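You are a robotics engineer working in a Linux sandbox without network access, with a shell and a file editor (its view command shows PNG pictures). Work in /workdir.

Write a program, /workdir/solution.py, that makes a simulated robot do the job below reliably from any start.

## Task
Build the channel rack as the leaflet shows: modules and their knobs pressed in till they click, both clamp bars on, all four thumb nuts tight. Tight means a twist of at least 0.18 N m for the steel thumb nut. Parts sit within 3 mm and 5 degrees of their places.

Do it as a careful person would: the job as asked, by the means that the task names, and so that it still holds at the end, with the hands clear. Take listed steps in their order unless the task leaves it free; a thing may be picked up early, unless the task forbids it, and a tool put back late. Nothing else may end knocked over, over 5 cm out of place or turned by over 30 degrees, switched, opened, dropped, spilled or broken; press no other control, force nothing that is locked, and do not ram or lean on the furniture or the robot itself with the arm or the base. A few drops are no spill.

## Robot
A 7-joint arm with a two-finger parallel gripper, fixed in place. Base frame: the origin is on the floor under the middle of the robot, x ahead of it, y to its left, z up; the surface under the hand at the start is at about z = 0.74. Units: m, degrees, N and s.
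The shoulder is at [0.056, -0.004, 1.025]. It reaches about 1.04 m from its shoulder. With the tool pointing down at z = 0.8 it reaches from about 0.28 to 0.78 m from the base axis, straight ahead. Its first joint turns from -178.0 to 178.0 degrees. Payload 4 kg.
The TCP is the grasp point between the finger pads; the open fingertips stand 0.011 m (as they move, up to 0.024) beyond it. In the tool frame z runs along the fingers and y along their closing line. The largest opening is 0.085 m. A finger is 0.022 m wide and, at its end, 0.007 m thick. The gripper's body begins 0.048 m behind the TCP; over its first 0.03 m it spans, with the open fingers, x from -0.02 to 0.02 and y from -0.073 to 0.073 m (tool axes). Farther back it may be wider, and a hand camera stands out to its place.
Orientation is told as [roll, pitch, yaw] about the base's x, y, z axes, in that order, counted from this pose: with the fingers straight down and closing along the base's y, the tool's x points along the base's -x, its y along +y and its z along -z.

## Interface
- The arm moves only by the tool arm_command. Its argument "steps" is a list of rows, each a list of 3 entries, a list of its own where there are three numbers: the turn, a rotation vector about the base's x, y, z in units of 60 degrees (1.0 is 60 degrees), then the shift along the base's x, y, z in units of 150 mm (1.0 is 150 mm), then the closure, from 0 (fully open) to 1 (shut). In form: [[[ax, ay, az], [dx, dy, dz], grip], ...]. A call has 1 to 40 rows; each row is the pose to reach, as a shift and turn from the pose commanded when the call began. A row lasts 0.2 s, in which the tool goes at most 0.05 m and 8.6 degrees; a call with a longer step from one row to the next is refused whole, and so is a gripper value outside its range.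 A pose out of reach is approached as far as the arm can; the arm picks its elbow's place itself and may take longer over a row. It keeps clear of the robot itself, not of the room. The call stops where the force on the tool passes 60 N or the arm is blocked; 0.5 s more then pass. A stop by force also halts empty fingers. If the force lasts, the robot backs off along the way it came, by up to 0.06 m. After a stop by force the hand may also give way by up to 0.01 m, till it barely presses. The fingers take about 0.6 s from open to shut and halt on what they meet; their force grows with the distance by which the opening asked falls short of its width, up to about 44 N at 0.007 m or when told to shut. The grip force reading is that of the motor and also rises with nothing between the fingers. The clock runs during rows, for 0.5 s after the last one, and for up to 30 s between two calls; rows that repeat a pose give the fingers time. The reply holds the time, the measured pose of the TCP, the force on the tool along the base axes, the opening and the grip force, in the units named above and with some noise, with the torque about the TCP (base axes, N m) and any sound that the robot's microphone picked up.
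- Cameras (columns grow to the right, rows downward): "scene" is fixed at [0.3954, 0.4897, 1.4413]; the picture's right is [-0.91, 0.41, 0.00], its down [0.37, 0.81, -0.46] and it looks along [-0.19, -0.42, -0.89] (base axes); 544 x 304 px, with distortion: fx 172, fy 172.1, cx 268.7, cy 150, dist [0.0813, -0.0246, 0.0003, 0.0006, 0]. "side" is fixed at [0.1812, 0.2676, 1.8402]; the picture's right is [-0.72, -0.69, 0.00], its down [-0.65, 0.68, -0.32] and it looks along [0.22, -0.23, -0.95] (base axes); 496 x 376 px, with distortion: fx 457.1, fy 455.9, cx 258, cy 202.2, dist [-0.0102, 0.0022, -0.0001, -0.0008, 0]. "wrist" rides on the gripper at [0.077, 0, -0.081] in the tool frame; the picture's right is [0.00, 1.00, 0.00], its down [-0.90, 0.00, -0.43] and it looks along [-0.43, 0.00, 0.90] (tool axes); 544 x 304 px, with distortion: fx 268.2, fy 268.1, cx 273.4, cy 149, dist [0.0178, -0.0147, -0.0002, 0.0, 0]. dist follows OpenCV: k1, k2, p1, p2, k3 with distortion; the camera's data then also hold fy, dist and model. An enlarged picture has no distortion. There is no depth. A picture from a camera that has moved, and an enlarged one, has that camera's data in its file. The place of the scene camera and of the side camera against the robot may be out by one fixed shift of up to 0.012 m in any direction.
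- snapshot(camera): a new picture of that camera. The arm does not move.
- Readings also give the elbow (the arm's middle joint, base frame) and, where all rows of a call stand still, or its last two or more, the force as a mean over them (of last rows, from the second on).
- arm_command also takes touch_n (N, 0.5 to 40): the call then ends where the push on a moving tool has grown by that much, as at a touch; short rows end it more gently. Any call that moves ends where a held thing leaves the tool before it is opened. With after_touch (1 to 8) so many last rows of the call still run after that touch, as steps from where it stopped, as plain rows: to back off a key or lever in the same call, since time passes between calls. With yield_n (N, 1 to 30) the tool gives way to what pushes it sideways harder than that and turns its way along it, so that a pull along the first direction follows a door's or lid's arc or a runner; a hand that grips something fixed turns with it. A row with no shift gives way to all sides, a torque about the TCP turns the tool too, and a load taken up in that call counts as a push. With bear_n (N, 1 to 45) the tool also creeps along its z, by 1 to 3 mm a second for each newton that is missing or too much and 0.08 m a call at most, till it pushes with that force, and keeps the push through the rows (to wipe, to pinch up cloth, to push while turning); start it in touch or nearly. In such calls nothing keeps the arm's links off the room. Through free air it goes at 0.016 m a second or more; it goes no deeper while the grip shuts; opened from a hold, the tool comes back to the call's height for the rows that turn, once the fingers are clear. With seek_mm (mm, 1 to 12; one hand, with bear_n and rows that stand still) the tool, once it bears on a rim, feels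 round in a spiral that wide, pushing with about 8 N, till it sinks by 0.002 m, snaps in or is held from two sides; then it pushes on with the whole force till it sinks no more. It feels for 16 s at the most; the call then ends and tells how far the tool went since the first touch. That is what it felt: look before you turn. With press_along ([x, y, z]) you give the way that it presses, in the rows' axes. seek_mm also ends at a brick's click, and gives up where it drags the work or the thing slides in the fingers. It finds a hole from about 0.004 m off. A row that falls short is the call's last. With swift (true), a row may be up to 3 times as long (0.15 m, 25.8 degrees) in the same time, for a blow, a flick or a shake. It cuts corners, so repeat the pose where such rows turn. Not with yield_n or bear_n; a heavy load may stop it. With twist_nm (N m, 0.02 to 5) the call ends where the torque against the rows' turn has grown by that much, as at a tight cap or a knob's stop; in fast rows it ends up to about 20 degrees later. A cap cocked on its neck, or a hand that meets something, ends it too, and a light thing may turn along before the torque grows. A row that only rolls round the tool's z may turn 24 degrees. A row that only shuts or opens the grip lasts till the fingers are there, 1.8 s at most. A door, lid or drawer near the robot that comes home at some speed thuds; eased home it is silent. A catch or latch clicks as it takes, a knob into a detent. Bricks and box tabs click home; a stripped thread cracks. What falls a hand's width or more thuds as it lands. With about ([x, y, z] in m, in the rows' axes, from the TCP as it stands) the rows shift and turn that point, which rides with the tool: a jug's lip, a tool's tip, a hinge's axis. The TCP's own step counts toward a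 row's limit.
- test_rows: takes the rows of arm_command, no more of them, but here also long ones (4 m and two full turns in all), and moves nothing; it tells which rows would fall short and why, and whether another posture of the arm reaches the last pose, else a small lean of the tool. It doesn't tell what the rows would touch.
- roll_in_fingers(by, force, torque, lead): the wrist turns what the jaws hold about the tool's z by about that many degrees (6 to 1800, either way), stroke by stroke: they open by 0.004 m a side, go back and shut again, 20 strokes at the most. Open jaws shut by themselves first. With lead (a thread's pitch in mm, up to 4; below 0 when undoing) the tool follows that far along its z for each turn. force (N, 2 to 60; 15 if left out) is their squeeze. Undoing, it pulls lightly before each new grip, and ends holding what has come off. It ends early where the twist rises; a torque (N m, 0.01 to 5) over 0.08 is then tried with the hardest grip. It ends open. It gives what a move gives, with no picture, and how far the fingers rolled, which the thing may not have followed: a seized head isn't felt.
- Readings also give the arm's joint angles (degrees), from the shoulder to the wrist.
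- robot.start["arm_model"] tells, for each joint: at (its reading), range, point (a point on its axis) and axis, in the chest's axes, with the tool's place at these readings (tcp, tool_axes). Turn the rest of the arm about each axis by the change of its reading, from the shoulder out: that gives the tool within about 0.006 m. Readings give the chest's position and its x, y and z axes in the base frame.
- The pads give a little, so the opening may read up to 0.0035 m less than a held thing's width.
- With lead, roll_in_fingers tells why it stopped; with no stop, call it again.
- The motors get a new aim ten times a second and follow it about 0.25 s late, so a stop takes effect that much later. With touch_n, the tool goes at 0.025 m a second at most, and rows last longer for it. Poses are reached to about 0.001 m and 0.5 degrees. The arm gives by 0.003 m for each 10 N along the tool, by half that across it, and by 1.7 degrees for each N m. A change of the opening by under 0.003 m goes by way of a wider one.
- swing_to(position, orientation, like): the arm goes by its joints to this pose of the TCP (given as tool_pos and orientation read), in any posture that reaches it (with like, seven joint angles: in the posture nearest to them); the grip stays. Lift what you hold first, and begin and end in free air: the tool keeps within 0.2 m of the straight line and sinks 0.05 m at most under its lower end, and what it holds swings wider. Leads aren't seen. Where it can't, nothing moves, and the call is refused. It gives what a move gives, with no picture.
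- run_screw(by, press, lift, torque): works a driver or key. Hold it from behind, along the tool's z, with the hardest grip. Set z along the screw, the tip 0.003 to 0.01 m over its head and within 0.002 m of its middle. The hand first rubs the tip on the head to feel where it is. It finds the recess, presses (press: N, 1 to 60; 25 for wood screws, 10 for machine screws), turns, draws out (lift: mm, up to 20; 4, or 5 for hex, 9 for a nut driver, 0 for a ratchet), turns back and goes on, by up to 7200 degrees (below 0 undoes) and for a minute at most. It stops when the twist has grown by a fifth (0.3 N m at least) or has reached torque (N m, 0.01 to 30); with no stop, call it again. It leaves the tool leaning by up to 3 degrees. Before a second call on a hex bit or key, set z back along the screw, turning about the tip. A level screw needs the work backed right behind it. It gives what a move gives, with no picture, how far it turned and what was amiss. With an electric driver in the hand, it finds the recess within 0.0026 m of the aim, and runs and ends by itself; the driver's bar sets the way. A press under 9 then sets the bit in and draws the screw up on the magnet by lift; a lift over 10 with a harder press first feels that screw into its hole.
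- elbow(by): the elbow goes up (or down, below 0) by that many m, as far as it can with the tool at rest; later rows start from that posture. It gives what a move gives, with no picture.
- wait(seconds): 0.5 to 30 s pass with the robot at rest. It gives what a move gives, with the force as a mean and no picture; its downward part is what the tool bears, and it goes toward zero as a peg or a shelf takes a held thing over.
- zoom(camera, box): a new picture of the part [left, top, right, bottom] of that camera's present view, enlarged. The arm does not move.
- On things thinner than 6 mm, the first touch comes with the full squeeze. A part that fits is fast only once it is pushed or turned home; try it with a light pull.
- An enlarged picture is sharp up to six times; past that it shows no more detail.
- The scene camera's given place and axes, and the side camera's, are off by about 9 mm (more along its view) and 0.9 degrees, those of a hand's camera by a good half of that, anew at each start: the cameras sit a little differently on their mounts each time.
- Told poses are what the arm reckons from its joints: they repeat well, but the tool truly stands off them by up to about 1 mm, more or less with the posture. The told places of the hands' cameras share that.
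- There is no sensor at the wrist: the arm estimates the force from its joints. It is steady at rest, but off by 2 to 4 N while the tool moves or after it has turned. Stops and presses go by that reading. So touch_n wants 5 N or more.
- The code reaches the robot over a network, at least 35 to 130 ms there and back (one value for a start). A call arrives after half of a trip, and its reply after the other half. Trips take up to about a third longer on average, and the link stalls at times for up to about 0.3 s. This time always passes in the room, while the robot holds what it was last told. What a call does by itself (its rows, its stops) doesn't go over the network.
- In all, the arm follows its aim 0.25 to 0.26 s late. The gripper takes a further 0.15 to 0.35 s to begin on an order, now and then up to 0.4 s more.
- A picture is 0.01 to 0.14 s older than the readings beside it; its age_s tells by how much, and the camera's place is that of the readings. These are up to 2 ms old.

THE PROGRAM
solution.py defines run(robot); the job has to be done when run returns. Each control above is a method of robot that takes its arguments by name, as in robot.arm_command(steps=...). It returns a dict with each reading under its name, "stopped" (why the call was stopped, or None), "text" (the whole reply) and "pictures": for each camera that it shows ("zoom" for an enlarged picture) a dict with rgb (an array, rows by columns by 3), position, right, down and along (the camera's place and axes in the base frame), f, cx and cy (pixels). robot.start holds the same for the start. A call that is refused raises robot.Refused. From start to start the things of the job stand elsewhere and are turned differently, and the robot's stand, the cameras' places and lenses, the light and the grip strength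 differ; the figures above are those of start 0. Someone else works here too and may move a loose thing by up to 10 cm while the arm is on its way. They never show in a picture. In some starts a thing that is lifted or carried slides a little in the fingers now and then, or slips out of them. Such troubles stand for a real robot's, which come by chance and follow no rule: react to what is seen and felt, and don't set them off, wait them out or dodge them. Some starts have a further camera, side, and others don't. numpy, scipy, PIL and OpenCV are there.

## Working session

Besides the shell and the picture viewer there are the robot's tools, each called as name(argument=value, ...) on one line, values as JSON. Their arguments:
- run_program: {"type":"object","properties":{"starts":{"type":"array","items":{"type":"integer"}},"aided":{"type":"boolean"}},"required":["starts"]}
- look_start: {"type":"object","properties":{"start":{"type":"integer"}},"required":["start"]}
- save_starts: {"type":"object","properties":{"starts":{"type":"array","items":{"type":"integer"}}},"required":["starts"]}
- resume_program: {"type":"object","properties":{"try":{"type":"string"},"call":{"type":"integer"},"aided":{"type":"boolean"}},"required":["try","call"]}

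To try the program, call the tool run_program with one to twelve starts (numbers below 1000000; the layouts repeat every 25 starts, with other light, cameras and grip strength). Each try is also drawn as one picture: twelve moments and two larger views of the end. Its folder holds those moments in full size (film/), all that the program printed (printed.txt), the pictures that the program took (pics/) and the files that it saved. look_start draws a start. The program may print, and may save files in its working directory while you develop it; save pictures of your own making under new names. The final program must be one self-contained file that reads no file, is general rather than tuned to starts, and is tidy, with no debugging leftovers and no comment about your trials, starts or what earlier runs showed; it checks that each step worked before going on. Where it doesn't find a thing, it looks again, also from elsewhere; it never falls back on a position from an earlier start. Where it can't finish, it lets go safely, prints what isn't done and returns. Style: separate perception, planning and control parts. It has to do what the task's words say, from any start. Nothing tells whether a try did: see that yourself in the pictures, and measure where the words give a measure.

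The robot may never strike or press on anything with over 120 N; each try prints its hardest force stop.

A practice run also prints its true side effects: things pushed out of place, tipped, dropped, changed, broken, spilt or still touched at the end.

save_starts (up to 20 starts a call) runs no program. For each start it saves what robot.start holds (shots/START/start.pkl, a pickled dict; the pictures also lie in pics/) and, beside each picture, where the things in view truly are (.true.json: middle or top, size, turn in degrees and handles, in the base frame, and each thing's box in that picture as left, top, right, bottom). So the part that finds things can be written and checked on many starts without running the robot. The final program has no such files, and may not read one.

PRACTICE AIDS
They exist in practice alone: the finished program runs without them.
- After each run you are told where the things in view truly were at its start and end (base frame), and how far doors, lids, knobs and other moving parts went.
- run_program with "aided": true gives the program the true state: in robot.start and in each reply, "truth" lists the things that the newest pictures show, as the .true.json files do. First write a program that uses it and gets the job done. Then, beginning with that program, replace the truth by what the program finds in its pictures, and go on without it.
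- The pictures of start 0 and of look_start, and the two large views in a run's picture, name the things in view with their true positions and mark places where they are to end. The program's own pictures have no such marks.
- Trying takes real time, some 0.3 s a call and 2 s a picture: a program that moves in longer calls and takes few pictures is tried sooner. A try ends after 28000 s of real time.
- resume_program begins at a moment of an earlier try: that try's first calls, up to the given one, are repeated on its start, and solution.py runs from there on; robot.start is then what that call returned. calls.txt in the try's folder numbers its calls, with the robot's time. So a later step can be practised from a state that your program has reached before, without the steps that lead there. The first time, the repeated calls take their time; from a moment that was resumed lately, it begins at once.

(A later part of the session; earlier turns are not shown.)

```bash
cd /workdir && ls && wc -l src/*.py tools/* && cat mk.sh && cat src/00_head.py src/10_parts.py
```

```text
__pycache__
exp1.py
exp2.py
exp3.py
exp4.py
exp5.py
exp6.py
exp7.py
exp8.py
exp9.py
main.py
mk.sh
pics
runs
shots
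solution.py
src
start0
tools
view
   102 src/00_head.py
   248 src/10_parts.py
   475 src/20_vision.py
   101 src/30_kin.py
   342 src/40_plan.py
   164 src/50_arm.py
   305 src/60_job.py
   255 src/70_build.py
    52 tools/ba.py
    55 tools/dev.py
    22 tools/drive.py
    14 tools/grid.py
    47 tools/hooks.py
     3 tools/lg.sh
    67 tools/lib0.py
    11 tools/mont.py
     7 tools/offline.py
    24 tools/ortho.py
    10 tools/ov.py
    22 tools/st.py
     3 tools/sum.sh
     6 tools/truth.py
  2335 total
#!/bin/bash
# usage: mk.sh experiment.py [state.pkl]
cat src/*.py tools/hooks.py > solution.py
if [ -n "$2" ]; then python3 - "$2" >> solution.py <<'P'
import sys,base64,pickle
b=open(sys.argv[1],'rb').read(); print('STATE=pickle.loads(base64.b64decode(%r))'%base64.b64encode(b)); print('resume at call',pickle.loads(b)['calls'],file=sys.stderr)
P
fi
cat $1 >> solution.py; python3 -m py_compile solution.py
"""Builds the channel rack: seven modules, six knobs, two clamp bars and four thumb nuts.

The file has four parts: geometry and part drawings, perception, planning, and control.
Lengths are in metres and angles in degrees unless a name says otherwise. A pose is a 4x4 matrix.
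"""
import contextlib
import itertools
from dataclasses import dataclass, replace

import cv2
import numpy as np
from scipy.optimize import least_squares, linear_sum_assignment
from scipy.spatial.transform import Rotation

# ======================================================================================
# Geometry
# ======================================================================================

MM = 0.001
UP = np.array([0.0, 0.0, 1.0])


def pose(rotation=np.eye(3), position=(0.0, 0.0, 0.0)):
    out = np.eye(4)
    out[:3, :3] = rotation
    out[:3, 3] = position
    return out


def shift(x=0.0, y=0.0, z=0.0):
    return pose(position=(x, y, z))


def turn(axis, degrees):
    """Pose that turns about the named axis."""
    c, s = np.cos(np.radians(degrees)), np.sin(np.radians(degrees))
    i = ("xyz".index(axis) + 1) % 3
    j = (i + 1) % 3
    out = np.eye(4)
    out[i, i], out[i, j], out[j, i], out[j, j] = c, -s, s, c
    return out


def upright(position, yaw=0.0):
    return shift(*position) @ turn("z", yaw)


def inverse(frame):
    return pose(frame[:3, :3].T, -frame[:3, :3].T @ frame[:3, 3])


def apply(frame, points):
    return np.asarray(points, float) @ frame[:3, :3].T + frame[:3, 3]


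def from_twist(twist):
    """Pose from a shift and a rotation vector in radians."""
    return pose(cv2.Rodrigues(np.array(twist[3:], float))[0], twist[:3])


def to_twist(frame):
    return np.r_[frame[:3, 3], Rotation.from_matrix(frame[:3, :3]).as_rotvec()]


def unit(vectors):
    return vectors / np.maximum(np.linalg.norm(vectors, axis=-1, keepdims=True), 1e-12)


def wrap(degrees):
    return (degrees + 180.0) % 360.0 - 180.0


def bearing(vector):
    return float(np.degrees(np.arctan2(vector[1], vector[0])))


def yaw_of(frame):
    return bearing(frame[:3, 0])


def tilt_of(frame):
    return float(np.degrees(np.arccos(np.clip(frame[2, 2], -1.0, 1.0))))


def apart(a, b):
    """Horizontal distance between two poses."""
    return float(np.linalg.norm(a[:2, 3] - b[:2, 3]))


def angle_between(a, b):
    return float(np.degrees(np.linalg.norm(to_twist(inverse(a) @ b)[3:])))


def raised(frame, height):
    return shift(z=height) @ frame


def hand_pose(position, heading, lean=0.0):
    """Tool pose with the camera toward `heading` and the fingers swung that way by `lean`."""
    return upright(position, heading) @ turn("y", -lean) @ turn("x", 180.0)


# ======================================================================================
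# Drawings of the parts and of the hand
# ======================================================================================
# Rack frame: middle of its top face, x along the row as read from the front, y to the back.
# A module's frame is the middle of its face plate, y toward the label. Knobs, bars and nuts have
# theirs in the middle of the top face.

LEAFLET_ORDER = ("white", "red", "yellow", "blue", "orange", "purple", "green")
KNOB_COLOURS = LEAFLET_ORDER[1:]

TABLE_HEIGHT = 0.74

RACK = np.array([354.0, 144.0, 63.0]) * MM
SLOT = np.array([38.0, 102.0]) * MM
SLOT_PITCH = 42 * MM
STUD_AT = np.array([162.0, 60.0]) * MM
STUD_RADIUS, STUD_HEIGHT = 3 * MM, 27 * MM
COLLAR_RADIUS, COLLAR_HEIGHT = 8 * MM, 3 * MM

PLATE = np.array([41.0, 128.0, 3.0]) * MM
MODULE_BODY = np.array([37.0, 100.0]) * MM
MODULE_HEIGHT = 53 * MM
HANDLE = np.array([12.0, 24.0, 22.0]) * MM
HANDLE_Y = -34 * MM
SHAFT_Y, SHAFT_RADIUS, SHAFT_HEIGHT = 18 * MM, 3 * MM, 13 * MM
DIAL_Y, DIAL_RADIUS, DOT_RADIUS = 18.2 * MM, 14.6 * MM, 0.95 * MM
LAMP_Y, LAMP_RADIUS = 24.2 * MM, 3.9 * MM

KNOB_RADIUS, KNOB_FACE_RADIUS, KNOB_CAP_RADIUS, KNOB_HEIGHT = 10 * MM, 8.5 * MM, 5 * MM, 18 * MM
BAR = np.array([348.0, 16.0, 10.0]) * MM
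BAR_HOLE_RADIUS = 4.2 * MM
BAR_REST_HEIGHT = 26 * MM
NUT_RADIUS, NUT_FACE_RADIUS, NUT_HOLE_RADIUS = 12.9 * MM, 12.5 * MM, 3.2 * MM
NUT_HEIGHT, KNURL_HEIGHT, THREAD_PITCH, THREAD_TRAVEL = 15 * MM, 11 * MM, 1 * MM, 6 * MM
TRAY, TRAY_WALL, TRAY_FLOOR = np.array([235.0, 335.0, 12.0]) * MM, 2.5 * MM, 4 * MM
LEAFLET, LEAFLET_SLOPE = np.array([424.0, 305.0]) * MM, 60.0

FULL_OPENING = 85.3 * MM
FINGER_HALF_WIDTH = 11 * MM
CAMERA_MOUNT = shift(0.077, 0.0, -0.0812) @ turn("y", -25.5) @ turn("z", 90.0)


def slot_x(index):
    return (index - 3) * SLOT_PITCH


def fingertip(opening):
    """How far the fingertips stand beyond the grasp point; the linkage swings them out as they shut."""
    return float(np.sqrt(0.0575 ** 2 - (0.037 - (FULL_OPENING - opening) / 2) ** 2)) - 0.033


def both_sides(blocks):
    return np.array(blocks + [((low[0], -high[1], low[2]), (high[0], -low[1], high[2])) for low, high in blocks])


def finger_blocks(opening):
    """Boxes (low corner, high corner) in the tool frame that enclose both fingers."""
    tip, half = fingertip(opening), opening / 2
    return both_sides([((-0.011, half, tip - 0.018), (0.011, half + 0.0072, tip)),
                       ((-0.011, half, tip - 0.038), (0.011, half + 0.0135, tip - 0.018)),
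                       ((-0.0145, half + 0.002, tip - 0.046), (0.0145, half + 0.022, tip - 0.038)),
                       ((-0.020, 0.006 + half / 2, -0.075), (0.020, half + 0.033, tip - 0.045))])


def body_blocks(opening):
    """Boxes for the rest of the hand: finger links, palm, camera and wrist."""
    tip, half = fingertip(opening), opening / 2
    links = both_sides([((-0.020, 0.0, -0.095), (0.020, 0.046 + 0.55 * half, tip - 0.062)),
                        ((-0.020, 0.0, -0.095), (0.020, 0.064 + 0.1 * half, tip - 0.080))])
    return np.concatenate([links, [((-0.038, -0.048, -0.170), (0.038, 0.048, -0.075)),
                                   ((0.035, -0.065, -0.135), (0.110, 0.065, -0.060)),
                                   ((-0.055, -0.055, -0.360), (0.055, 0.055, -0.170))]])


def hand_blocks(opening):
    return np.concatenate([finger_blocks(opening), body_blocks(opening)])


def centred(size, x=0.0, y=0.0, top=0.0):
    """A box of the given size whose top face has its middle at the given place."""
    return (x - size[0] / 2, y - size[1] / 2, top - size[2]), (x + size[0] / 2, y + size[1] / 2, top)


BLOCKS = {
    "module": np.array([centred(PLATE), centred((*MODULE_BODY, MODULE_HEIGHT)), centred(HANDLE, 0, HANDLE_Y, HANDLE[2]),
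                        centred((2 * SHAFT_RADIUS, 2 * SHAFT_RADIUS, SHAFT_HEIGHT), 0, SHAFT_Y, SHAFT_HEIGHT)]),
    "knob": np.array([centred((2 * KNOB_RADIUS, 2 * KNOB_RADIUS, KNOB_HEIGHT))]),
    "nut": np.array([centred((2 * NUT_RADIUS, 2 * NUT_RADIUS, NUT_HEIGHT))]),
    "bar": np.array([centred(BAR)]),
}
HEIGHT = {"module": MODULE_HEIGHT, "knob": KNOB_HEIGHT, "nut": NUT_HEIGHT, "bar": BAR[2]}
FITTED_HEIGHT = {"module": PLATE[2], "knob": PLATE[2] + 3 * MM + KNOB_HEIGHT, "bar": PLATE[2] + BAR[2],
                 "nut": PLATE[2] + BAR[2] + NUT_HEIGHT}


def corners(low, high):
    return np.array(list(itertools.product(*zip(low, high))))


def extent(kind, frame, margin=10 * MM):
    """The corners of a box round a part."""
    return apply(frame, corners(BLOCKS[kind][:, 0].min(axis=0) - margin, BLOCKS[kind][:, 1].max(axis=0) + margin))


# An outline is an array with a point and the edge's direction there in each row.


def line(a, b, step=2 * MM):
    a, b = np.array(a, float), np.array(b, float)
    count = max(2, int(np.linalg.norm(b - a) / step))
    where = (np.arange(count)[:, None] + 0.5) / count
    return np.c_[a + where * (b - a), np.tile(unit(b - a), (count, 1))]


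def rectangle(width, depth, x=0.0, y=0.0, z=0.0, step=2 * MM, trim=1.5 * MM):
    w, d = width / 2, depth / 2
    return np.vstack([line((x - w + trim, y + s * d, z), (x + w - trim, y + s * d, z), step) for s in (-1, 1)]
                     + [line((x + s * w, y - d + trim, z), (x + s * w, y + d - trim, z), step) for s in (-1, 1)])


def circle(radius, x=0.0, y=0.0, z=0.0, count=40):
    angle = np.linspace(0, 2 * np.pi, count, endpoint=False)
    c, s, o = np.cos(angle), np.sin(angle), np.zeros(count)
    return np.c_[x + radius * c, y + radius * s, z + o, -s, c, o]


def facing(outline, eye, centre=(0.0, 0.0)):
    """The rows of a closed level outline whose outer side is turned to the eye."""
    normal = np.c_[outline[:, 4], -outline[:, 3]]
    normal *= np.sign(np.sum(normal * (outline[:, :2] - centre), axis=1))[:, None]
    return np.sum(normal * (eye[:2] - outline[:, :2]), axis=1) > 0


def flanks(radius, x, y, low, high, eye, step=1 * MM):
    """The two sides of an upright cylinder as the eye sees them."""
    toward = eye[:2] - (x, y)
    if np.linalg.norm(toward) < 0.2 * abs(eye[2] - high):
        return np.zeros((0, 6))
    side = radius * unit(np.array([-toward[1], toward[0]]))
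    return np.vstack([line((x + s * side[0], y + s * side[1], low), (x + s * side[0], y + s * side[1], high), step)
                      for s in (-1, 1)])


def hidden(points, eye, low, high):
    """Which points a box hides from the eye."""
    ray = eye - points
    ray = np.where(np.abs(ray) < 1e-9, 1e-9, ray)
    a, b = (np.array(low) - points) / ray, (np.array(high) - points) / ray
    enter, leave = np.minimum(a, b).max(axis=1), np.maximum(a, b).min(axis=1)
    return (enter < leave) & (leave > 1e-3) & (enter < 1.0)


def plate_outline(eye):
    return rectangle(*PLATE[:2])


def module_outline(eye):
    top, bottom = rectangle(*PLATE[:2]), rectangle(*PLATE[:2], z=-PLATE[2])
    edges = np.vstack([top, bottom[facing(bottom, eye)]])
    low, high = np.array([-7 * MM, HANDLE_Y - 13 * MM, 0.0]), np.array([7 * MM, HANDLE_Y + 13 * MM, HANDLE[2] + MM])
    return edges[~hidden(edges[:, :3], eye, low, high)]


def handle_outline(eye):
    return rectangle(*(HANDLE[:2] - 0.6 * MM), y=HANDLE_Y, z=HANDLE[2] - 0.3 * MM, step=1 * MM)


def whole_module_outline(eye):
    return np.vstack([module_outline(eye), handle_outline(eye)])


def dial_outline(eye):
    dots = [circle(DOT_RADIUS, DIAL_RADIUS * np.sin(angle), DIAL_Y + DIAL_RADIUS * np.cos(angle), count=8)
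            for angle in np.radians(np.linspace(-135.0, 135.0, 11))]
    return np.vstack(dots)


def lamp_outline(eye):
    return circle(LAMP_RADIUS, y=LAMP_Y, count=48)


def joined(*shapes):
    return lambda eye: np.vstack([shape(eye) for shape in shapes])


def placed(shape, frame):
    """The outline of a shape that stands at `frame`."""
    def outline(eye):
        rows = shape(apply(inverse(frame), eye))
        return np.c_[apply(frame, rows[:, :3]), rows[:, 3:] @ frame[:3, :3].T]
    return outline


def knob_face_outline(eye):
    return np.vstack([circle(KNOB_CAP_RADIUS), circle(9.4 * MM)])


def nut_face_outline(eye):
    return np.vstack([circle(NUT_HOLE_RADIUS), circle(NUT_FACE_RADIUS)])


def knob_outline(eye):
    rim = circle(KNOB_RADIUS, z=-1.5 * MM)
    return np.vstack([circle(KNOB_CAP_RADIUS), circle(KNOB_FACE_RADIUS, count=24), rim[~facing(rim, eye)],
                      flanks(KNOB_RADIUS, 0.0, 0.0, -KNOB_HEIGHT, -2 * MM, eye, 2 * MM)])


def nut_outline(eye):
    return np.vstack([circle(NUT_HOLE_RADIUS, count=32), circle(NUT_FACE_RADIUS, count=48),
                      flanks(NUT_RADIUS, 0.0, 0.0, -KNURL_HEIGHT, 0.0, eye, 2 * MM)])


def bar_outline(eye):
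    ends = [line((s * BAR[0] / 2, -6.5 * MM, 0), (s * BAR[0] / 2, 6.5 * MM, 0), 1 * MM) for s in (-1, 1)]
    holes = [circle(BAR_HOLE_RADIUS, x=s * STUD_AT[0], count=28) for s in (-1, 1)]
    return np.vstack([rectangle(*BAR[:2], step=4 * MM)] + ends + holes)


def tray_outline(eye):
    return np.vstack([rectangle(*(TRAY[:2] - inset), step=4 * MM, trim=12 * MM) for inset in (0.0, 2 * TRAY_WALL)])


def leaflet_outline(eye):
    return rectangle(*LEAFLET, y=LEAFLET[1] / 2, step=4 * MM)


def rack_outline(filled=(), knobs=(), bars=()):
    """Outline of the rack with modules and knobs in the given slots and bars on the given sides (-1 is the front)."""
    case = [rectangle(*RACK[:2], step=3 * MM)]
    case += [rectangle(*SLOT, x=slot_x(i), step=3 * MM) for i in range(7) if i not in filled]
    case += [circle(COLLAR_RADIUS, sx * STUD_AT[0], sy * STUD_AT[1], COLLAR_HEIGHT, 24)
             for sx in (-1, 1) for sy in (-1, 1) if sy not in bars]
    case += [rectangle(*PLATE[:2], x=slot_x(i), z=PLATE[2], step=6 * MM) for i in filled]
    case += [circle(radius, slot_x(i), SHAFT_Y, FITTED_HEIGHT["knob"], 16)
             for i in knobs for radius in (KNOB_CAP_RADIUS, KNOB_FACE_RADIUS)]
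    edges = np.vstack(case)
    covers = [((-BAR[0] / 2, s * STUD_AT[1] - BAR[1] / 2, 0.0), (BAR[0] / 2, s * STUD_AT[1] + BAR[1] / 2, 14 * MM))
              for s in bars]
    covers += [centred((17 * MM, 17 * MM, KNOB_HEIGHT), slot_x(i), SHAFT_Y, FITTED_HEIGHT["knob"] - MM) for i in knobs]

    def outline(eye):
        seen = np.ones(len(edges), bool)
        for low, high in covers:
            seen &= ~hidden(edges[:, :3], eye, low, high)
        return edges[seen]
    return outline
```

```bash
cd /workdir && cat src/20_vision.py
```

```text
# ======================================================================================
# Perception
# ======================================================================================


class View:
    """One undistorted picture of the hand camera, with the hand's pose when it was taken."""

    def __init__(self, picture, opening, correction=None):
        axes = np.c_[picture["right"], picture["down"], picture["along"]]
        self.told = pose(Rotation.from_matrix(axes).as_matrix(), picture["position"])
        self.tool = self.told @ inverse(CAMERA_MOUNT)
        self.rgb = np.ascontiguousarray(picture["rgb"], np.float32)
        self.f, self.centre = float(picture["f"]), np.array([picture["cx"], picture["cy"]], float)
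        self.opening = opening
        self.calibrate(correction)

    def calibrate(self, correction):
        """Applies the camera's true seat on its mount and masks the fingers."""
        self.camera = self.told if correction is None else self.told @ correction
        self.eye = self.camera[:3, 3]
        self.clear = np.ones(self.rgb.shape[:2], np.uint8)
        margin = 9 * MM if correction is None else 1.2 * MM
        for low, high in finger_blocks(self.opening):
            self.cover(self.tool, low - margin, high + margin)

    def cover(self, frame, low, high):
        """Masks what a box hides."""
        pixels, depth = self.project(apply(frame, corners(low, high)))
        if depth.min() > 0.005:
            cv2.fillConvexPoly(self.clear, cv2.convexHull(np.clip(pixels, -2e4, 2e4).astype(np.int32)), 0)

    def project(self, points):
        local = (np.asarray(points) - self.eye) @ self.camera[:3, :3]
        depth = local[..., 2]
        return self.centre + self.f * local[..., :2] / np.maximum(depth, 1e-3)[..., None], depth

    def sample(self, pixels, image=None):
        """Colours at the given pixels (rows by columns by 2) and whether they are in clear view."""
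        grid = np.clip(pixels, -1e4, 1e4).astype(np.float32)
        colours = cv2.remap(self.rgb if image is None else image, grid, None, cv2.INTER_LINEAR,
                            borderMode=cv2.BORDER_REPLICATE)
        return colours, cv2.remap(self.clear, grid, None, cv2.INTER_NEAREST) > 0

    def colours(self, frame, points):
        """Colours of those points of a frame that are in clear view."""
        colours, clear = self.sample(self.project(apply(frame, points))[0][None])
        return colours[clear]

    def pixel_size(self, point):
        return float(max(self.project(point)[1], 0.02)) / self.f

    def rectify(self, frame, half_x, half_y, cell):
        """The picture laid onto the frame's xy plane; rows run along y and the middle is its origin."""
        xs = np.arange(-round(half_x / cell), round(half_x / cell) + 1) * cell
        ys = np.arange(-round(half_y / cell), round(half_y / cell) + 1) * cell
        plane = frame[:3, 3] + xs[None, :, None] * frame[:3, 0] + ys[:, None, None] * frame[:3, 1]
        blur = 0.45 * cell / self.pixel_size(frame[:3, 3])
        image = cv2.GaussianBlur(self.rgb, (0, 0), blur) if blur > 0.5 else self.rgb
        pixels, depth = self.project(plane)
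        colours, clear = self.sample(pixels, image)
        return colours, clear & (depth > 0.02)


def edge_field(image, clear):
    """Per cell, the edge's direction as a doubled-angle vector whose length saturates at 1."""
    smooth = cv2.GaussianBlur(image, (0, 0), 0.7)
    gx, gy = cv2.Sobel(smooth, cv2.CV_32F, 1, 0) / 8, cv2.Sobel(smooth, cv2.CV_32F, 0, 1) / 8
    xx, yy, xy = (gx * gx).sum(axis=2), (gy * gy).sum(axis=2), (gx * gy).sum(axis=2)
    inner = cv2.erode(clear.astype(np.uint8), np.ones((3, 3), np.uint8)) > 0
    grain = np.median((xx + yy)[inner]) if inner.any() else 0.0
    weight = inner / (xx + yy + np.clip(12.0 * grain, 16.0, 150.0))
    return np.dstack([(xx - yy) * weight, 2 * xy * weight]).astype(np.float32)


def match_scores(edges, outline, eye, cell):
    """How well the outline, shifted to each cell, lies on edges of its own direction (-1 to 1)."""
    def flatten(points):
        return eye[:2] + (points[:, :2] - eye[:2]) * (eye[2] / (eye[2] - points[:, 2]))[:, None]

    spots = flatten(outline[:, :3])
    along = flatten(outline[:, :3] + 1e-4 * outline[:, 3:]) - spots
    doubled = 2 * np.arctan2(along[:, 1], along[:, 0]) + np.pi
    reach = np.ceil(np.abs(spots).max(axis=0) / cell).astype(int) + 1
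    kernel = np.zeros((2 * reach[1] + 2, 2 * reach[0] + 2, 2), np.float32)
    place = spots / cell + reach
    base = np.floor(place).astype(int)
    for offset in itertools.product((0, 1), repeat=2):
        share = np.prod(1 - np.abs(place - base - offset), axis=1) / len(spots)
        np.add.at(kernel, (base[:, 1] + offset[1], base[:, 0] + offset[0]),
                  share[:, None] * np.c_[np.cos(doubled), np.sin(doubled)])
    return sum(cv2.filter2D(edges[..., k], -1, kernel[..., k], anchor=tuple(int(r) for r in reach),
                            borderType=cv2.BORDER_CONSTANT) for k in (0, 1))


def search(views, shape, guess, radius, yaws=(0.0,), cell=None, count=1, spacing=20 * MM):
    """The best places of a shape in the guess's plane, as (score, pose), best first."""
    eye = apply(inverse(guess), views[0].eye)
    radius = np.broadcast_to(radius, 2)
    outlines = []
    for yaw in yaws:
        spin = turn("z", yaw)
        outline = shape(apply(inverse(spin), eye))
        outlines.append(np.c_[apply(spin, outline[:, :3]), apply(spin, outline[:, 3:])])
    half = np.abs(np.vstack(outlines)[:, :2]).max(axis=0) + 6 * MM + radius
    cell = cell or max(0.9 * views[0].pixel_size(guess[:3, 3]), half.max() / 220, 0.3 * MM)
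    planes = [view.rectify(guess, half[0], half[1], cell) for view in views]
    edges = sum(edge_field(*plane) for plane in planes)
    edges /= np.maximum(np.sum([clear for _, clear in planes], axis=0), 1)[..., None]
    best, best_yaw = np.full(edges.shape[:2], -1.0, np.float32), np.zeros(edges.shape[:2], np.float32)
    for yaw, outline in zip(yaws, outlines):
        scores = match_scores(edges, outline, eye, cell)
        best_yaw[scores > best] = yaw
        best = np.maximum(best, scores)
    ys, xs = (np.indices(best.shape) - np.array(best.shape)[:, None, None] // 2) * cell
    best[(np.abs(xs) > radius[0] + cell / 2) | (np.abs(ys) > radius[1] + cell / 2)] = -1.0
    found = []
    for _ in range(count):
        at = np.unravel_index(np.argmax(best), best.shape)
        found.append((float(best[at]), guess @ upright((xs[at], ys[at], 0.0), float(best_yaw[at]))))
        best[np.hypot(xs - xs[at], ys - ys[at]) < spacing] = -1.0
    return found


@dataclass
class Fit:
    """A fitted pose, the share of the visible outline that lies on edges, and the pictures' information."""
    pose: np.ndarray
    support: float
    seen: float
    information: np.ndarray


def edge_offsets(view, outline, frame, reach):
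    """For each visible outline point: the offset to the nearest edge, its weight and its Jacobian."""
    points = apply(frame, outline[:, :3])
    pixels, depth = view.project(points)
    along = view.project(points + 1e-4 * outline[:, 3:] @ frame[:3, :3].T)[0] - pixels
    along = unit(along)
    normal = np.c_[-along[:, 1], along[:, 0]]
    size = np.maximum(depth, 0.02) / view.f
    span = max(3, int(np.ceil(reach / np.median(size)))) + 3
    steps = np.arange(-span, span + 1.0)
    grid = pixels[:, None] + steps[None, :, None] * normal[:, None]
    strips = [view.sample(grid + side * along[:, None]) for side in (-1.5, 0.0, 1.5)]
    visible = strips[1][1][:, span - 3:span + 4].all(axis=1) & (depth > 0.02)
    slope = cv2.filter2D(sum(strip for strip, _ in strips) / 3, -1, np.array([[-1, -2.5, 0, 2.5, 1]], np.float32) / 9,
                         borderType=cv2.BORDER_REPLICATE)
    strength = np.linalg.norm(slope, axis=2) * strips[1][1]
    left, middle, right = strength[:, :-2], strength[:, 1:-1], strength[:, 2:]
    peak = (middle >= left) & (middle > right) & (middle > 3.0)
    where = steps[1:-1] + 0.5 * (left - right) / np.minimum(left - 2 * middle + right, -1e-6)
    width = np.maximum(reach / size, 1.2)[:, None]
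    merit = peak * np.sqrt(middle) * np.exp(-0.5 * np.minimum((where / width) ** 2, 50.0)) * (np.abs(where) < 2 * width)
    rows, chosen = np.arange(len(points)), merit.argmax(axis=1)
    contrast = middle[rows, chosen]
    weight = (merit[rows, chosen] > 0) * contrast / (contrast + 8.0)

    slant = np.sum(normal * (pixels - view.centre), axis=1) / view.f
    push = (np.c_[normal, -slant] @ view.camera[:3, :3].T @ frame[:3, :3]) / size[:, None]
    jacobian = np.c_[push, np.cross(outline[:, :3], push)]
    offset = np.where(weight > 0, where[rows, chosen], 0.0)
    return offset[visible], weight[visible], jacobian[visible], size[visible]


def fit_pose(views, shape, start, spread, prior=None, reaches=(1.5 * MM, 0.8 * MM, 0.5 * MM, 0.35 * MM)):
    """Refines a pose on the edges in the pictures.

    `spread` tells how far it may differ from `prior`: x, y, z in mm and three turns in degrees.
    """
    prior = start if prior is None else prior
    stiffness = np.diag(1 / np.r_[np.array(spread[:3]) * MM, np.radians(spread[3:])] ** 2)
    frame, support, seen, information = start, 0.0, 0.0, np.zeros((6, 6))
    for reach in reaches:
        outlines = [shape(apply(inverse(frame), view.eye)) for view in views]
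        parts = [edge_offsets(view, outline, frame, reach) for view, outline in zip(views, outlines)]
        offset, weight, jacobian, size = (np.concatenate(column) for column in zip(*parts))
        if len(offset) < 8:
            return Fit(frame, 0.0, 0.0, np.zeros((6, 6)))
        scale = np.maximum(0.5 * reach / size, 0.5)
        noise = np.maximum(0.4 * MM / size, 1.0)
        drift, step = to_twist(inverse(prior) @ frame), np.zeros(6)
        for _ in range(5):
            trust = weight / (1 + ((offset - jacobian @ step) / scale) ** 2) / noise ** 2
            information = jacobian.T @ (jacobian * trust[:, None])
            step = np.linalg.solve(information + stiffness, jacobian.T @ (trust * offset) - stiffness @ drift)
        frame = frame @ from_twist(step)
        support = float(np.mean((weight > 0) & (np.abs(offset - jacobian @ step) < np.maximum(noise, reach / size))))
        seen = len(offset) / max(len(outline) for outline in outlines)
    return Fit(frame, support, seen, information)


def calibrate_hand_camera(views, fits):
    """The camera's seat on its mount and the rack's pose, from fits of the rack in several views."""
    slack = np.diag(np.r_[[0.4 * MM] * 3, [0.0015] * 3] ** 2)
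    seen = [inverse(view.camera) @ fit.pose for view, fit in zip(views, fits)]
    whiteners = [np.linalg.cholesky(np.linalg.inv(4 * np.linalg.inv(fit.information) + slack)).T for fit in fits]
    first = upright(fits[0].pose[:3, 3], yaw_of(fits[0].pose))

    def unpack(x):
        return from_twist(x[:6] * 1e-3), first @ from_twist(np.r_[x[6:9], 0.0, 0.0, x[9]] * 1e-3)

    def misfit(x):
        correction, rack = unpack(x)
        return np.concatenate([whiten @ to_twist(inverse(view.told @ correction @ local) @ rack)
                               for view, local, whiten in zip(views, seen, whiteners)] + [x[:3] / 6.0, x[3:6] / 12.0])

    solution = least_squares(misfit, np.zeros(10), loss="soft_l1", f_scale=2.0)
    return *unpack(solution.x), float(np.sqrt(np.mean(solution.fun ** 2)))


# ---- Finding the parts ---------------------------------------------------------------


@dataclass(eq=False)
class Thing:
    """A part as last seen: its kind, pose, colour name, mean colour and how well it matched."""
    kind: str
    pose: np.ndarray
    rgb: np.ndarray
    quality: float
    colour: str = ""

    def __str__(self):
        return f"{self.colour} {self.kind}".strip()


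def ground_point(view, height, pixel):
    ray = view.camera[:3, :3] @ np.r_[(np.array(pixel) - view.centre) / view.f, 1.0]
    return view.eye + ray * (height - view.eye[2]) / min(ray[2], -0.3)


def field_of_view(view, height):
    """The middle (as a level pose) and half sizes of what the view shows at the given height."""
    rows, columns = view.clear.shape
    middle = upright(ground_point(view, height, (columns / 2, rows / 2)), yaw_of(view.camera))
    ends = apply(inverse(middle), [ground_point(view, height, p) for p in corners((0, 0), (columns, rows))])
    low, high = np.clip(ends.min(axis=0), -0.4, 0.4), np.clip(ends.max(axis=0), -0.4, 0.4)
    return middle @ shift(*(low + high) / 2), (high - low)[:2] / 2


def showing(views, frame, points, share=0.7):
    """The views that show most of the given points."""
    return [view for view in views if len(view.colours(frame, points)) >= share * len(points)]


def chroma(rgb):
    return (np.max(rgb, axis=-1) - np.min(rgb, axis=-1)) / (np.max(rgb, axis=-1) + 10.0)


def hue(rgb):
    return float(cv2.cvtColor(np.array([[rgb]], np.float32), cv2.COLOR_RGB2HSV)[0, 0, 0])


def paint(views, frame, points):
    """The colour at the points in the view with the least glare, and how evenly they are coloured."""
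    samples = [view.colours(frame, points) for view in views]
    samples = [sample for sample in samples if len(sample) > len(points) / 3]
    if not samples:
        return np.zeros(3), 0.0
    middles = [np.median(sample, axis=0) for sample in samples]
    even = [np.mean(np.linalg.norm(sample - middle, axis=1) < 18 + 0.16 * np.linalg.norm(middle))
            for sample, middle in zip(samples, middles)]
    return max(middles, key=chroma), float(np.median(even))


def distinct(candidates, spacing):
    """The best of (score, pose) pairs that lie at least `spacing` apart."""
    kept = []
    for score, frame in sorted(candidates, key=lambda candidate: -candidate[0]):
        if all(apart(frame, other) > spacing for _, other in kept):
            kept.append((score, frame))
    return kept


def ring(radius, count=20):
    return circle(radius, count=count)[:, :3]


PAINT_SPOTS = {
    "module": MM * np.array([(x, y, 0) for x in (-16, 16) for y in range(-60, 11, 10)]
                            + [(x, y, 0) for x in (-16, -8, 0, 8, 16) for y in (60, -12, -59)]),
    "knob": ring(7.2 * MM),
    "nut": np.vstack([ring(6 * MM), ring(10 * MM)]),
    "bar": MM * np.array([(x, y, 0) for x in range(-150, 151, 20) for y in (-4, 4)]),
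}


def check_module(views, score, frame):
    """The module at a candidate place, with its way round read from the handle, or None."""
    views = showing(views, frame, PAINT_SPOTS["module"], 0.6)
    if paint(views, frame, PAINT_SPOTS["module"])[1] < 0.5:
        return None
    frame = fit_pose(views, plate_outline, frame, (10, 10, 1, 1, 1, 5), reaches=(3 * MM, 2 * MM, MM)).pose
    rgb, even = paint(views, frame, PAINT_SPOTS["module"])
    if even < 0.75:
        return None
    ways = [frame, frame @ turn("z", 180.0)]
    handles = [max(search([view], handle_outline, way, 2.5 * MM, cell=0.8 * MM)[0][0] for view in views)
               for way in ways]
    fit = fit_pose(views, whole_module_outline, ways[int(np.argmax(handles))], (10, 10, 0.5, 0.5, 0.5, 5),
                   reaches=(1.5 * MM, MM))
    if max(handles) < 0.35 or abs(handles[0] - handles[1]) < 0.15 or fit.support < 0.6:
        return None
    return Thing("module", fit.pose, rgb, (score + even + fit.support + max(handles)) / 4)


def check_round(kind, views, score, frame):
    """The knob or nut at a candidate place, or None."""
    views = showing(views, frame, PAINT_SPOTS[kind], 0.8)
    if not views:
        return None
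    fit = fit_pose(views, knob_outline if kind == "knob" else nut_outline, frame, (5, 5, 1, 0.01, 0.01, 0.01),
                   reaches=(2 * MM, MM, MM))
    rgb, even = paint(views, fit.pose, PAINT_SPOTS[kind])
    if kind == "knob":
        plausible = score > 0.62 and fit.support > 0.55 and chroma(rgb) > 0.12
    else:
        plausible = score > 0.75 and fit.support > 0.4 and chroma(rgb) < 0.24
    return Thing(kind, fit.pose, rgb, (score + even + fit.support) / 3) if plausible and even > 0.7 else None


def find_things(kind, views, table):
    """The upright modules, knobs or nuts that the views show, best first."""
    shape, yaws, cell = {"module": (plate_outline, np.arange(0.0, 180.0, 4.0), 2 * MM),
                         "knob": (knob_face_outline, (0.0,), MM), "nut": (nut_face_outline, (0.0,), MM)}[kind]
    candidates = []
    for view in views:
        middle, radius = field_of_view(view, table + TRAY_FLOOR / 2 + HEIGHT[kind])
        candidates += search([view], shape, middle, radius, yaws, cell, count=8, spacing=15 * cell)
    things = [check_module(views, score, frame) if kind == "module" else check_round(kind, views, score, frame)
              for score, frame in distinct([c for c in candidates if c[0] > 0.5], 3 * MM)]
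    kept = []
    for thing in sorted(filter(None, things), key=lambda thing: -thing.quality):
        if all(apart(thing.pose, other.pose) > 17 * cell for other in kept):
            kept.append(thing)
    return kept


FINE = (1.2 * MM, 0.7 * MM, 0.45 * MM, 0.3 * MM)


def outline_of(thing):
    if thing.kind == "module":
        return joined(whole_module_outline, lamp_outline if thing.colour == "white" else dial_outline)
    return {"knob": knob_outline, "nut": nut_outline, "bar": bar_outline}[thing.kind]


def measure(shape, view, expected, radius, spread, turns=(0.0,)):
    """A fit of a shape that lies within `radius` of the expected pose."""
    _, start = search([view], shape, expected, radius, turns)[0]
    return fit_pose([view], shape, start, spread, reaches=FINE)


def likeliest_slide(view, shape, pads):
    """Where a shape that sat at `pads` fits the picture best after sliding and swinging between the fingers."""
    scale = min(1.0, view.pixel_size(pads[:3, 3]) / (0.55 * MM))
    edges = edge_field(cv2.resize(view.rgb, None, fx=scale, fy=scale, interpolation=cv2.INTER_AREA),
                       cv2.resize(view.clear, None, fx=scale, fy=scale, interpolation=cv2.INTER_NEAREST))
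    outline = shape(apply(inverse(pads), view.eye))
    offsets = MM * np.array([(x, 0.0, z) for x in np.arange(-9.0, 9.1, 0.75) for z in np.arange(-6.0, 14.1, 0.8)])
    best = (-np.inf, pads)
    for angle in np.arange(-21.0, 21.1, 1.5):
        swung = pads @ turn("y", angle)
        points = apply(swung, outline[:, :3])
        along = view.project(points + 1e-4 * outline[:, 3:] @ swung[:3, :3].T)[0] - view.project(points)[0]
        doubled = 2 * np.arctan2(along[:, 1], along[:, 0]) + np.pi
        pixels = (view.project(points + (offsets @ pads[:3, :3].T)[:, None])[0] + 0.5) * scale - 0.5
        met = cv2.remap(edges, np.clip(pixels, -1e4, 1e4).astype(np.float32), None, cv2.INTER_LINEAR)
        scores = np.mean(met[..., 0] * np.cos(doubled) + met[..., 1] * np.sin(doubled), axis=1)
        scores -= 0.5 * np.linalg.norm(offsets, axis=1) + abs(angle) / 1000
        if scores.max() > best[0]:
            best = (scores.max(), pads @ shift(*offsets[scores.argmax()]) @ turn("y", angle))
    return best[1]


def measure_in_fingers(view, thing, seat):
    """A fit of a held part that was last known to sit at `seat` in the tool frame."""
    pads = view.tool @ shift(z=fingertip(view.opening) - 6 * MM)
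    local = inverse(pads) @ view.tool @ seat
    shape = placed(outline_of(thing), local)
    swing = 1.5 if thing.kind in ("module", "bar") else 0.4
    radius = (0.0, 2 * MM) if thing.kind == "bar" else 2 * MM
    starts = [search([view], outline_of(thing), view.tool @ seat, radius)[0][1] @ inverse(local),
              likeliest_slide(view, shape, pads)]
    still, slid = (fit_pose([view], shape, start, (1, 1, give, 0.3, swing, 0.5), reaches=FINE)
                   for start, give in zip(starts, (0.4, 1.0)))
    fit = slid if slid.support > still.support + 0.08 else still
    return replace(fit, pose=fit.pose @ local)


def find_bars(views, near, radius, yaws):
    """The bars that lie level near the given pose."""
    bars = []
    for score, frame in search(views, bar_outline, near, radius, yaws, 1.5 * MM, count=2, spacing=18 * MM):
        fit = fit_pose(views, bar_outline, frame, (10, 10, 3, 0.01, 0.5, 5), reaches=(2 * MM, 1.5 * MM, 1.2 * MM))
        rgb, _ = paint(views, fit.pose, PAINT_SPOTS["bar"])
        if score > 0.7 and fit.support > 0.7 and chroma(rgb) < 0.24:
            bars.append(Thing("bar", fit.pose, rgb, score))
    return bars


def find_rack(view, outline, near):
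    """The rack's pose, if the view shows most of it, with its front toward the side of `near`'s front."""
    for _, frame in search([view], outline, near, (0.35, 0.2), np.arange(-90.0, 90.0, 2.0), 2.5 * MM, count=3):
        fit = fit_pose([view], outline, frame, (20, 20, 10, 1.5, 1.5, 3), reaches=np.array([4, 3, 2, 1.5, 1]) * MM)
        if fit.support > 0.74 and fit.seen > 0.8:
            return upright(fit.pose[:3, 3], yaw_of(fit.pose))
    return None


def find_trays(views, rack):
    middle = rack @ shift(z=TRAY[2] - RACK[2])
    found = search(views, tray_outline, middle, (0.45, 0.15), np.arange(-24.0, 24.1), 1.5 * MM, count=2, spacing=0.25)
    fits = [fit_pose(views, tray_outline, frame, (10, 10, 1, 0.01, 0.01, 5), reaches=(1.5 * MM, MM))
            for score, frame in found if score > 0.4]
    return [fit.pose for fit in fits if fit.support > 0.65]


class Room:
    """For each spot of the table, how far round it the pictures show plain, empty surface."""

    HALF, CELL = (0.6, 0.3), 2 * MM

    def __init__(self, views, rack):
        self.frame = rack @ shift(z=TRAY_FLOOR - RACK[2])
        planes = [view.rectify(self.frame, *self.HALF, self.CELL) for view in views]
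        seen = np.sum([clear for _, clear in planes], axis=0)
        edges = sum(np.linalg.norm(edge_field(*plane), axis=2) for plane in planes) / np.maximum(seen, 1)
        plain = (cv2.GaussianBlur(edges, (0, 0), 1.0) < 0.22) & (seen > 0)
        self.radius = cv2.distanceTransform(plain.astype(np.uint8), cv2.DIST_L2, 5) * self.CELL

    def at(self, points):
        cells = np.round((apply(inverse(self.frame), points)[:, :2] + self.HALF) / self.CELL).astype(int)
        return self.radius[cells[:, 1], cells[:, 0]]


def find_leaflet(view, rack):
    """The pose of the leaflet's foot, or None."""
    guesses = [rack @ upright((0.0, y, -RACK[2]), yaw) @ turn("x", LEAFLET_SLOPE)
               for y in np.arange(0.09, 0.26, 0.012) for yaw in np.arange(-12.0, 12.1, 3.0)]
    _, frame = max((search([view], leaflet_outline, guess, (0.13, 6 * MM), cell=3 * MM)[0] for guess in guesses),
                   key=lambda found: found[0])
    fit = fit_pose([view], leaflet_outline, frame, (30, 3, 30, 1, 8, 1), reaches=(8 * MM, 5 * MM, 3 * MM, 2 * MM, MM))
    return fit.pose if fit.support > 0.7 else None


HUES = {"red": 5.0, "orange": 23.0, "yellow": 48.0, "green": 122.0, "blue": 221.0, "purple": 276.0}


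def washed_out(rgb):
    """Whether a warm colour is so bright that its hue can't be trusted."""
    return rgb[0] > 248.0 and chroma(rgb) > 0.1 and 12.0 < hue(rgb) < 70.0


def colour_cost(rgb, name):
    if name == "white":
        return 400.0 * max(chroma(rgb) - 0.15, 0.0) + 0.5 * max(120.0 - np.max(rgb), 0.0)
    return abs(wrap(hue(rgb) - HUES[name])) + 400.0 * max(0.24 - chroma(rgb), 0.0)


def name_colours(things, names):
    """Gives each name to at most one of the things, and returns those that got one."""
    if not things:
        return []
    costs = np.array([[min(colour_cost(thing.rgb, name), 60.0) ** 2 + 400.0 * (1.0 - thing.quality) for name in names]
                      for thing in things])
    named = []
    for row, column in zip(*linear_sum_assignment(costs)):
        if colour_cost(things[row].rgb, names[column]) < 60.0:
            things[row].colour = names[column]
            named.append(things[row])
    return named
```

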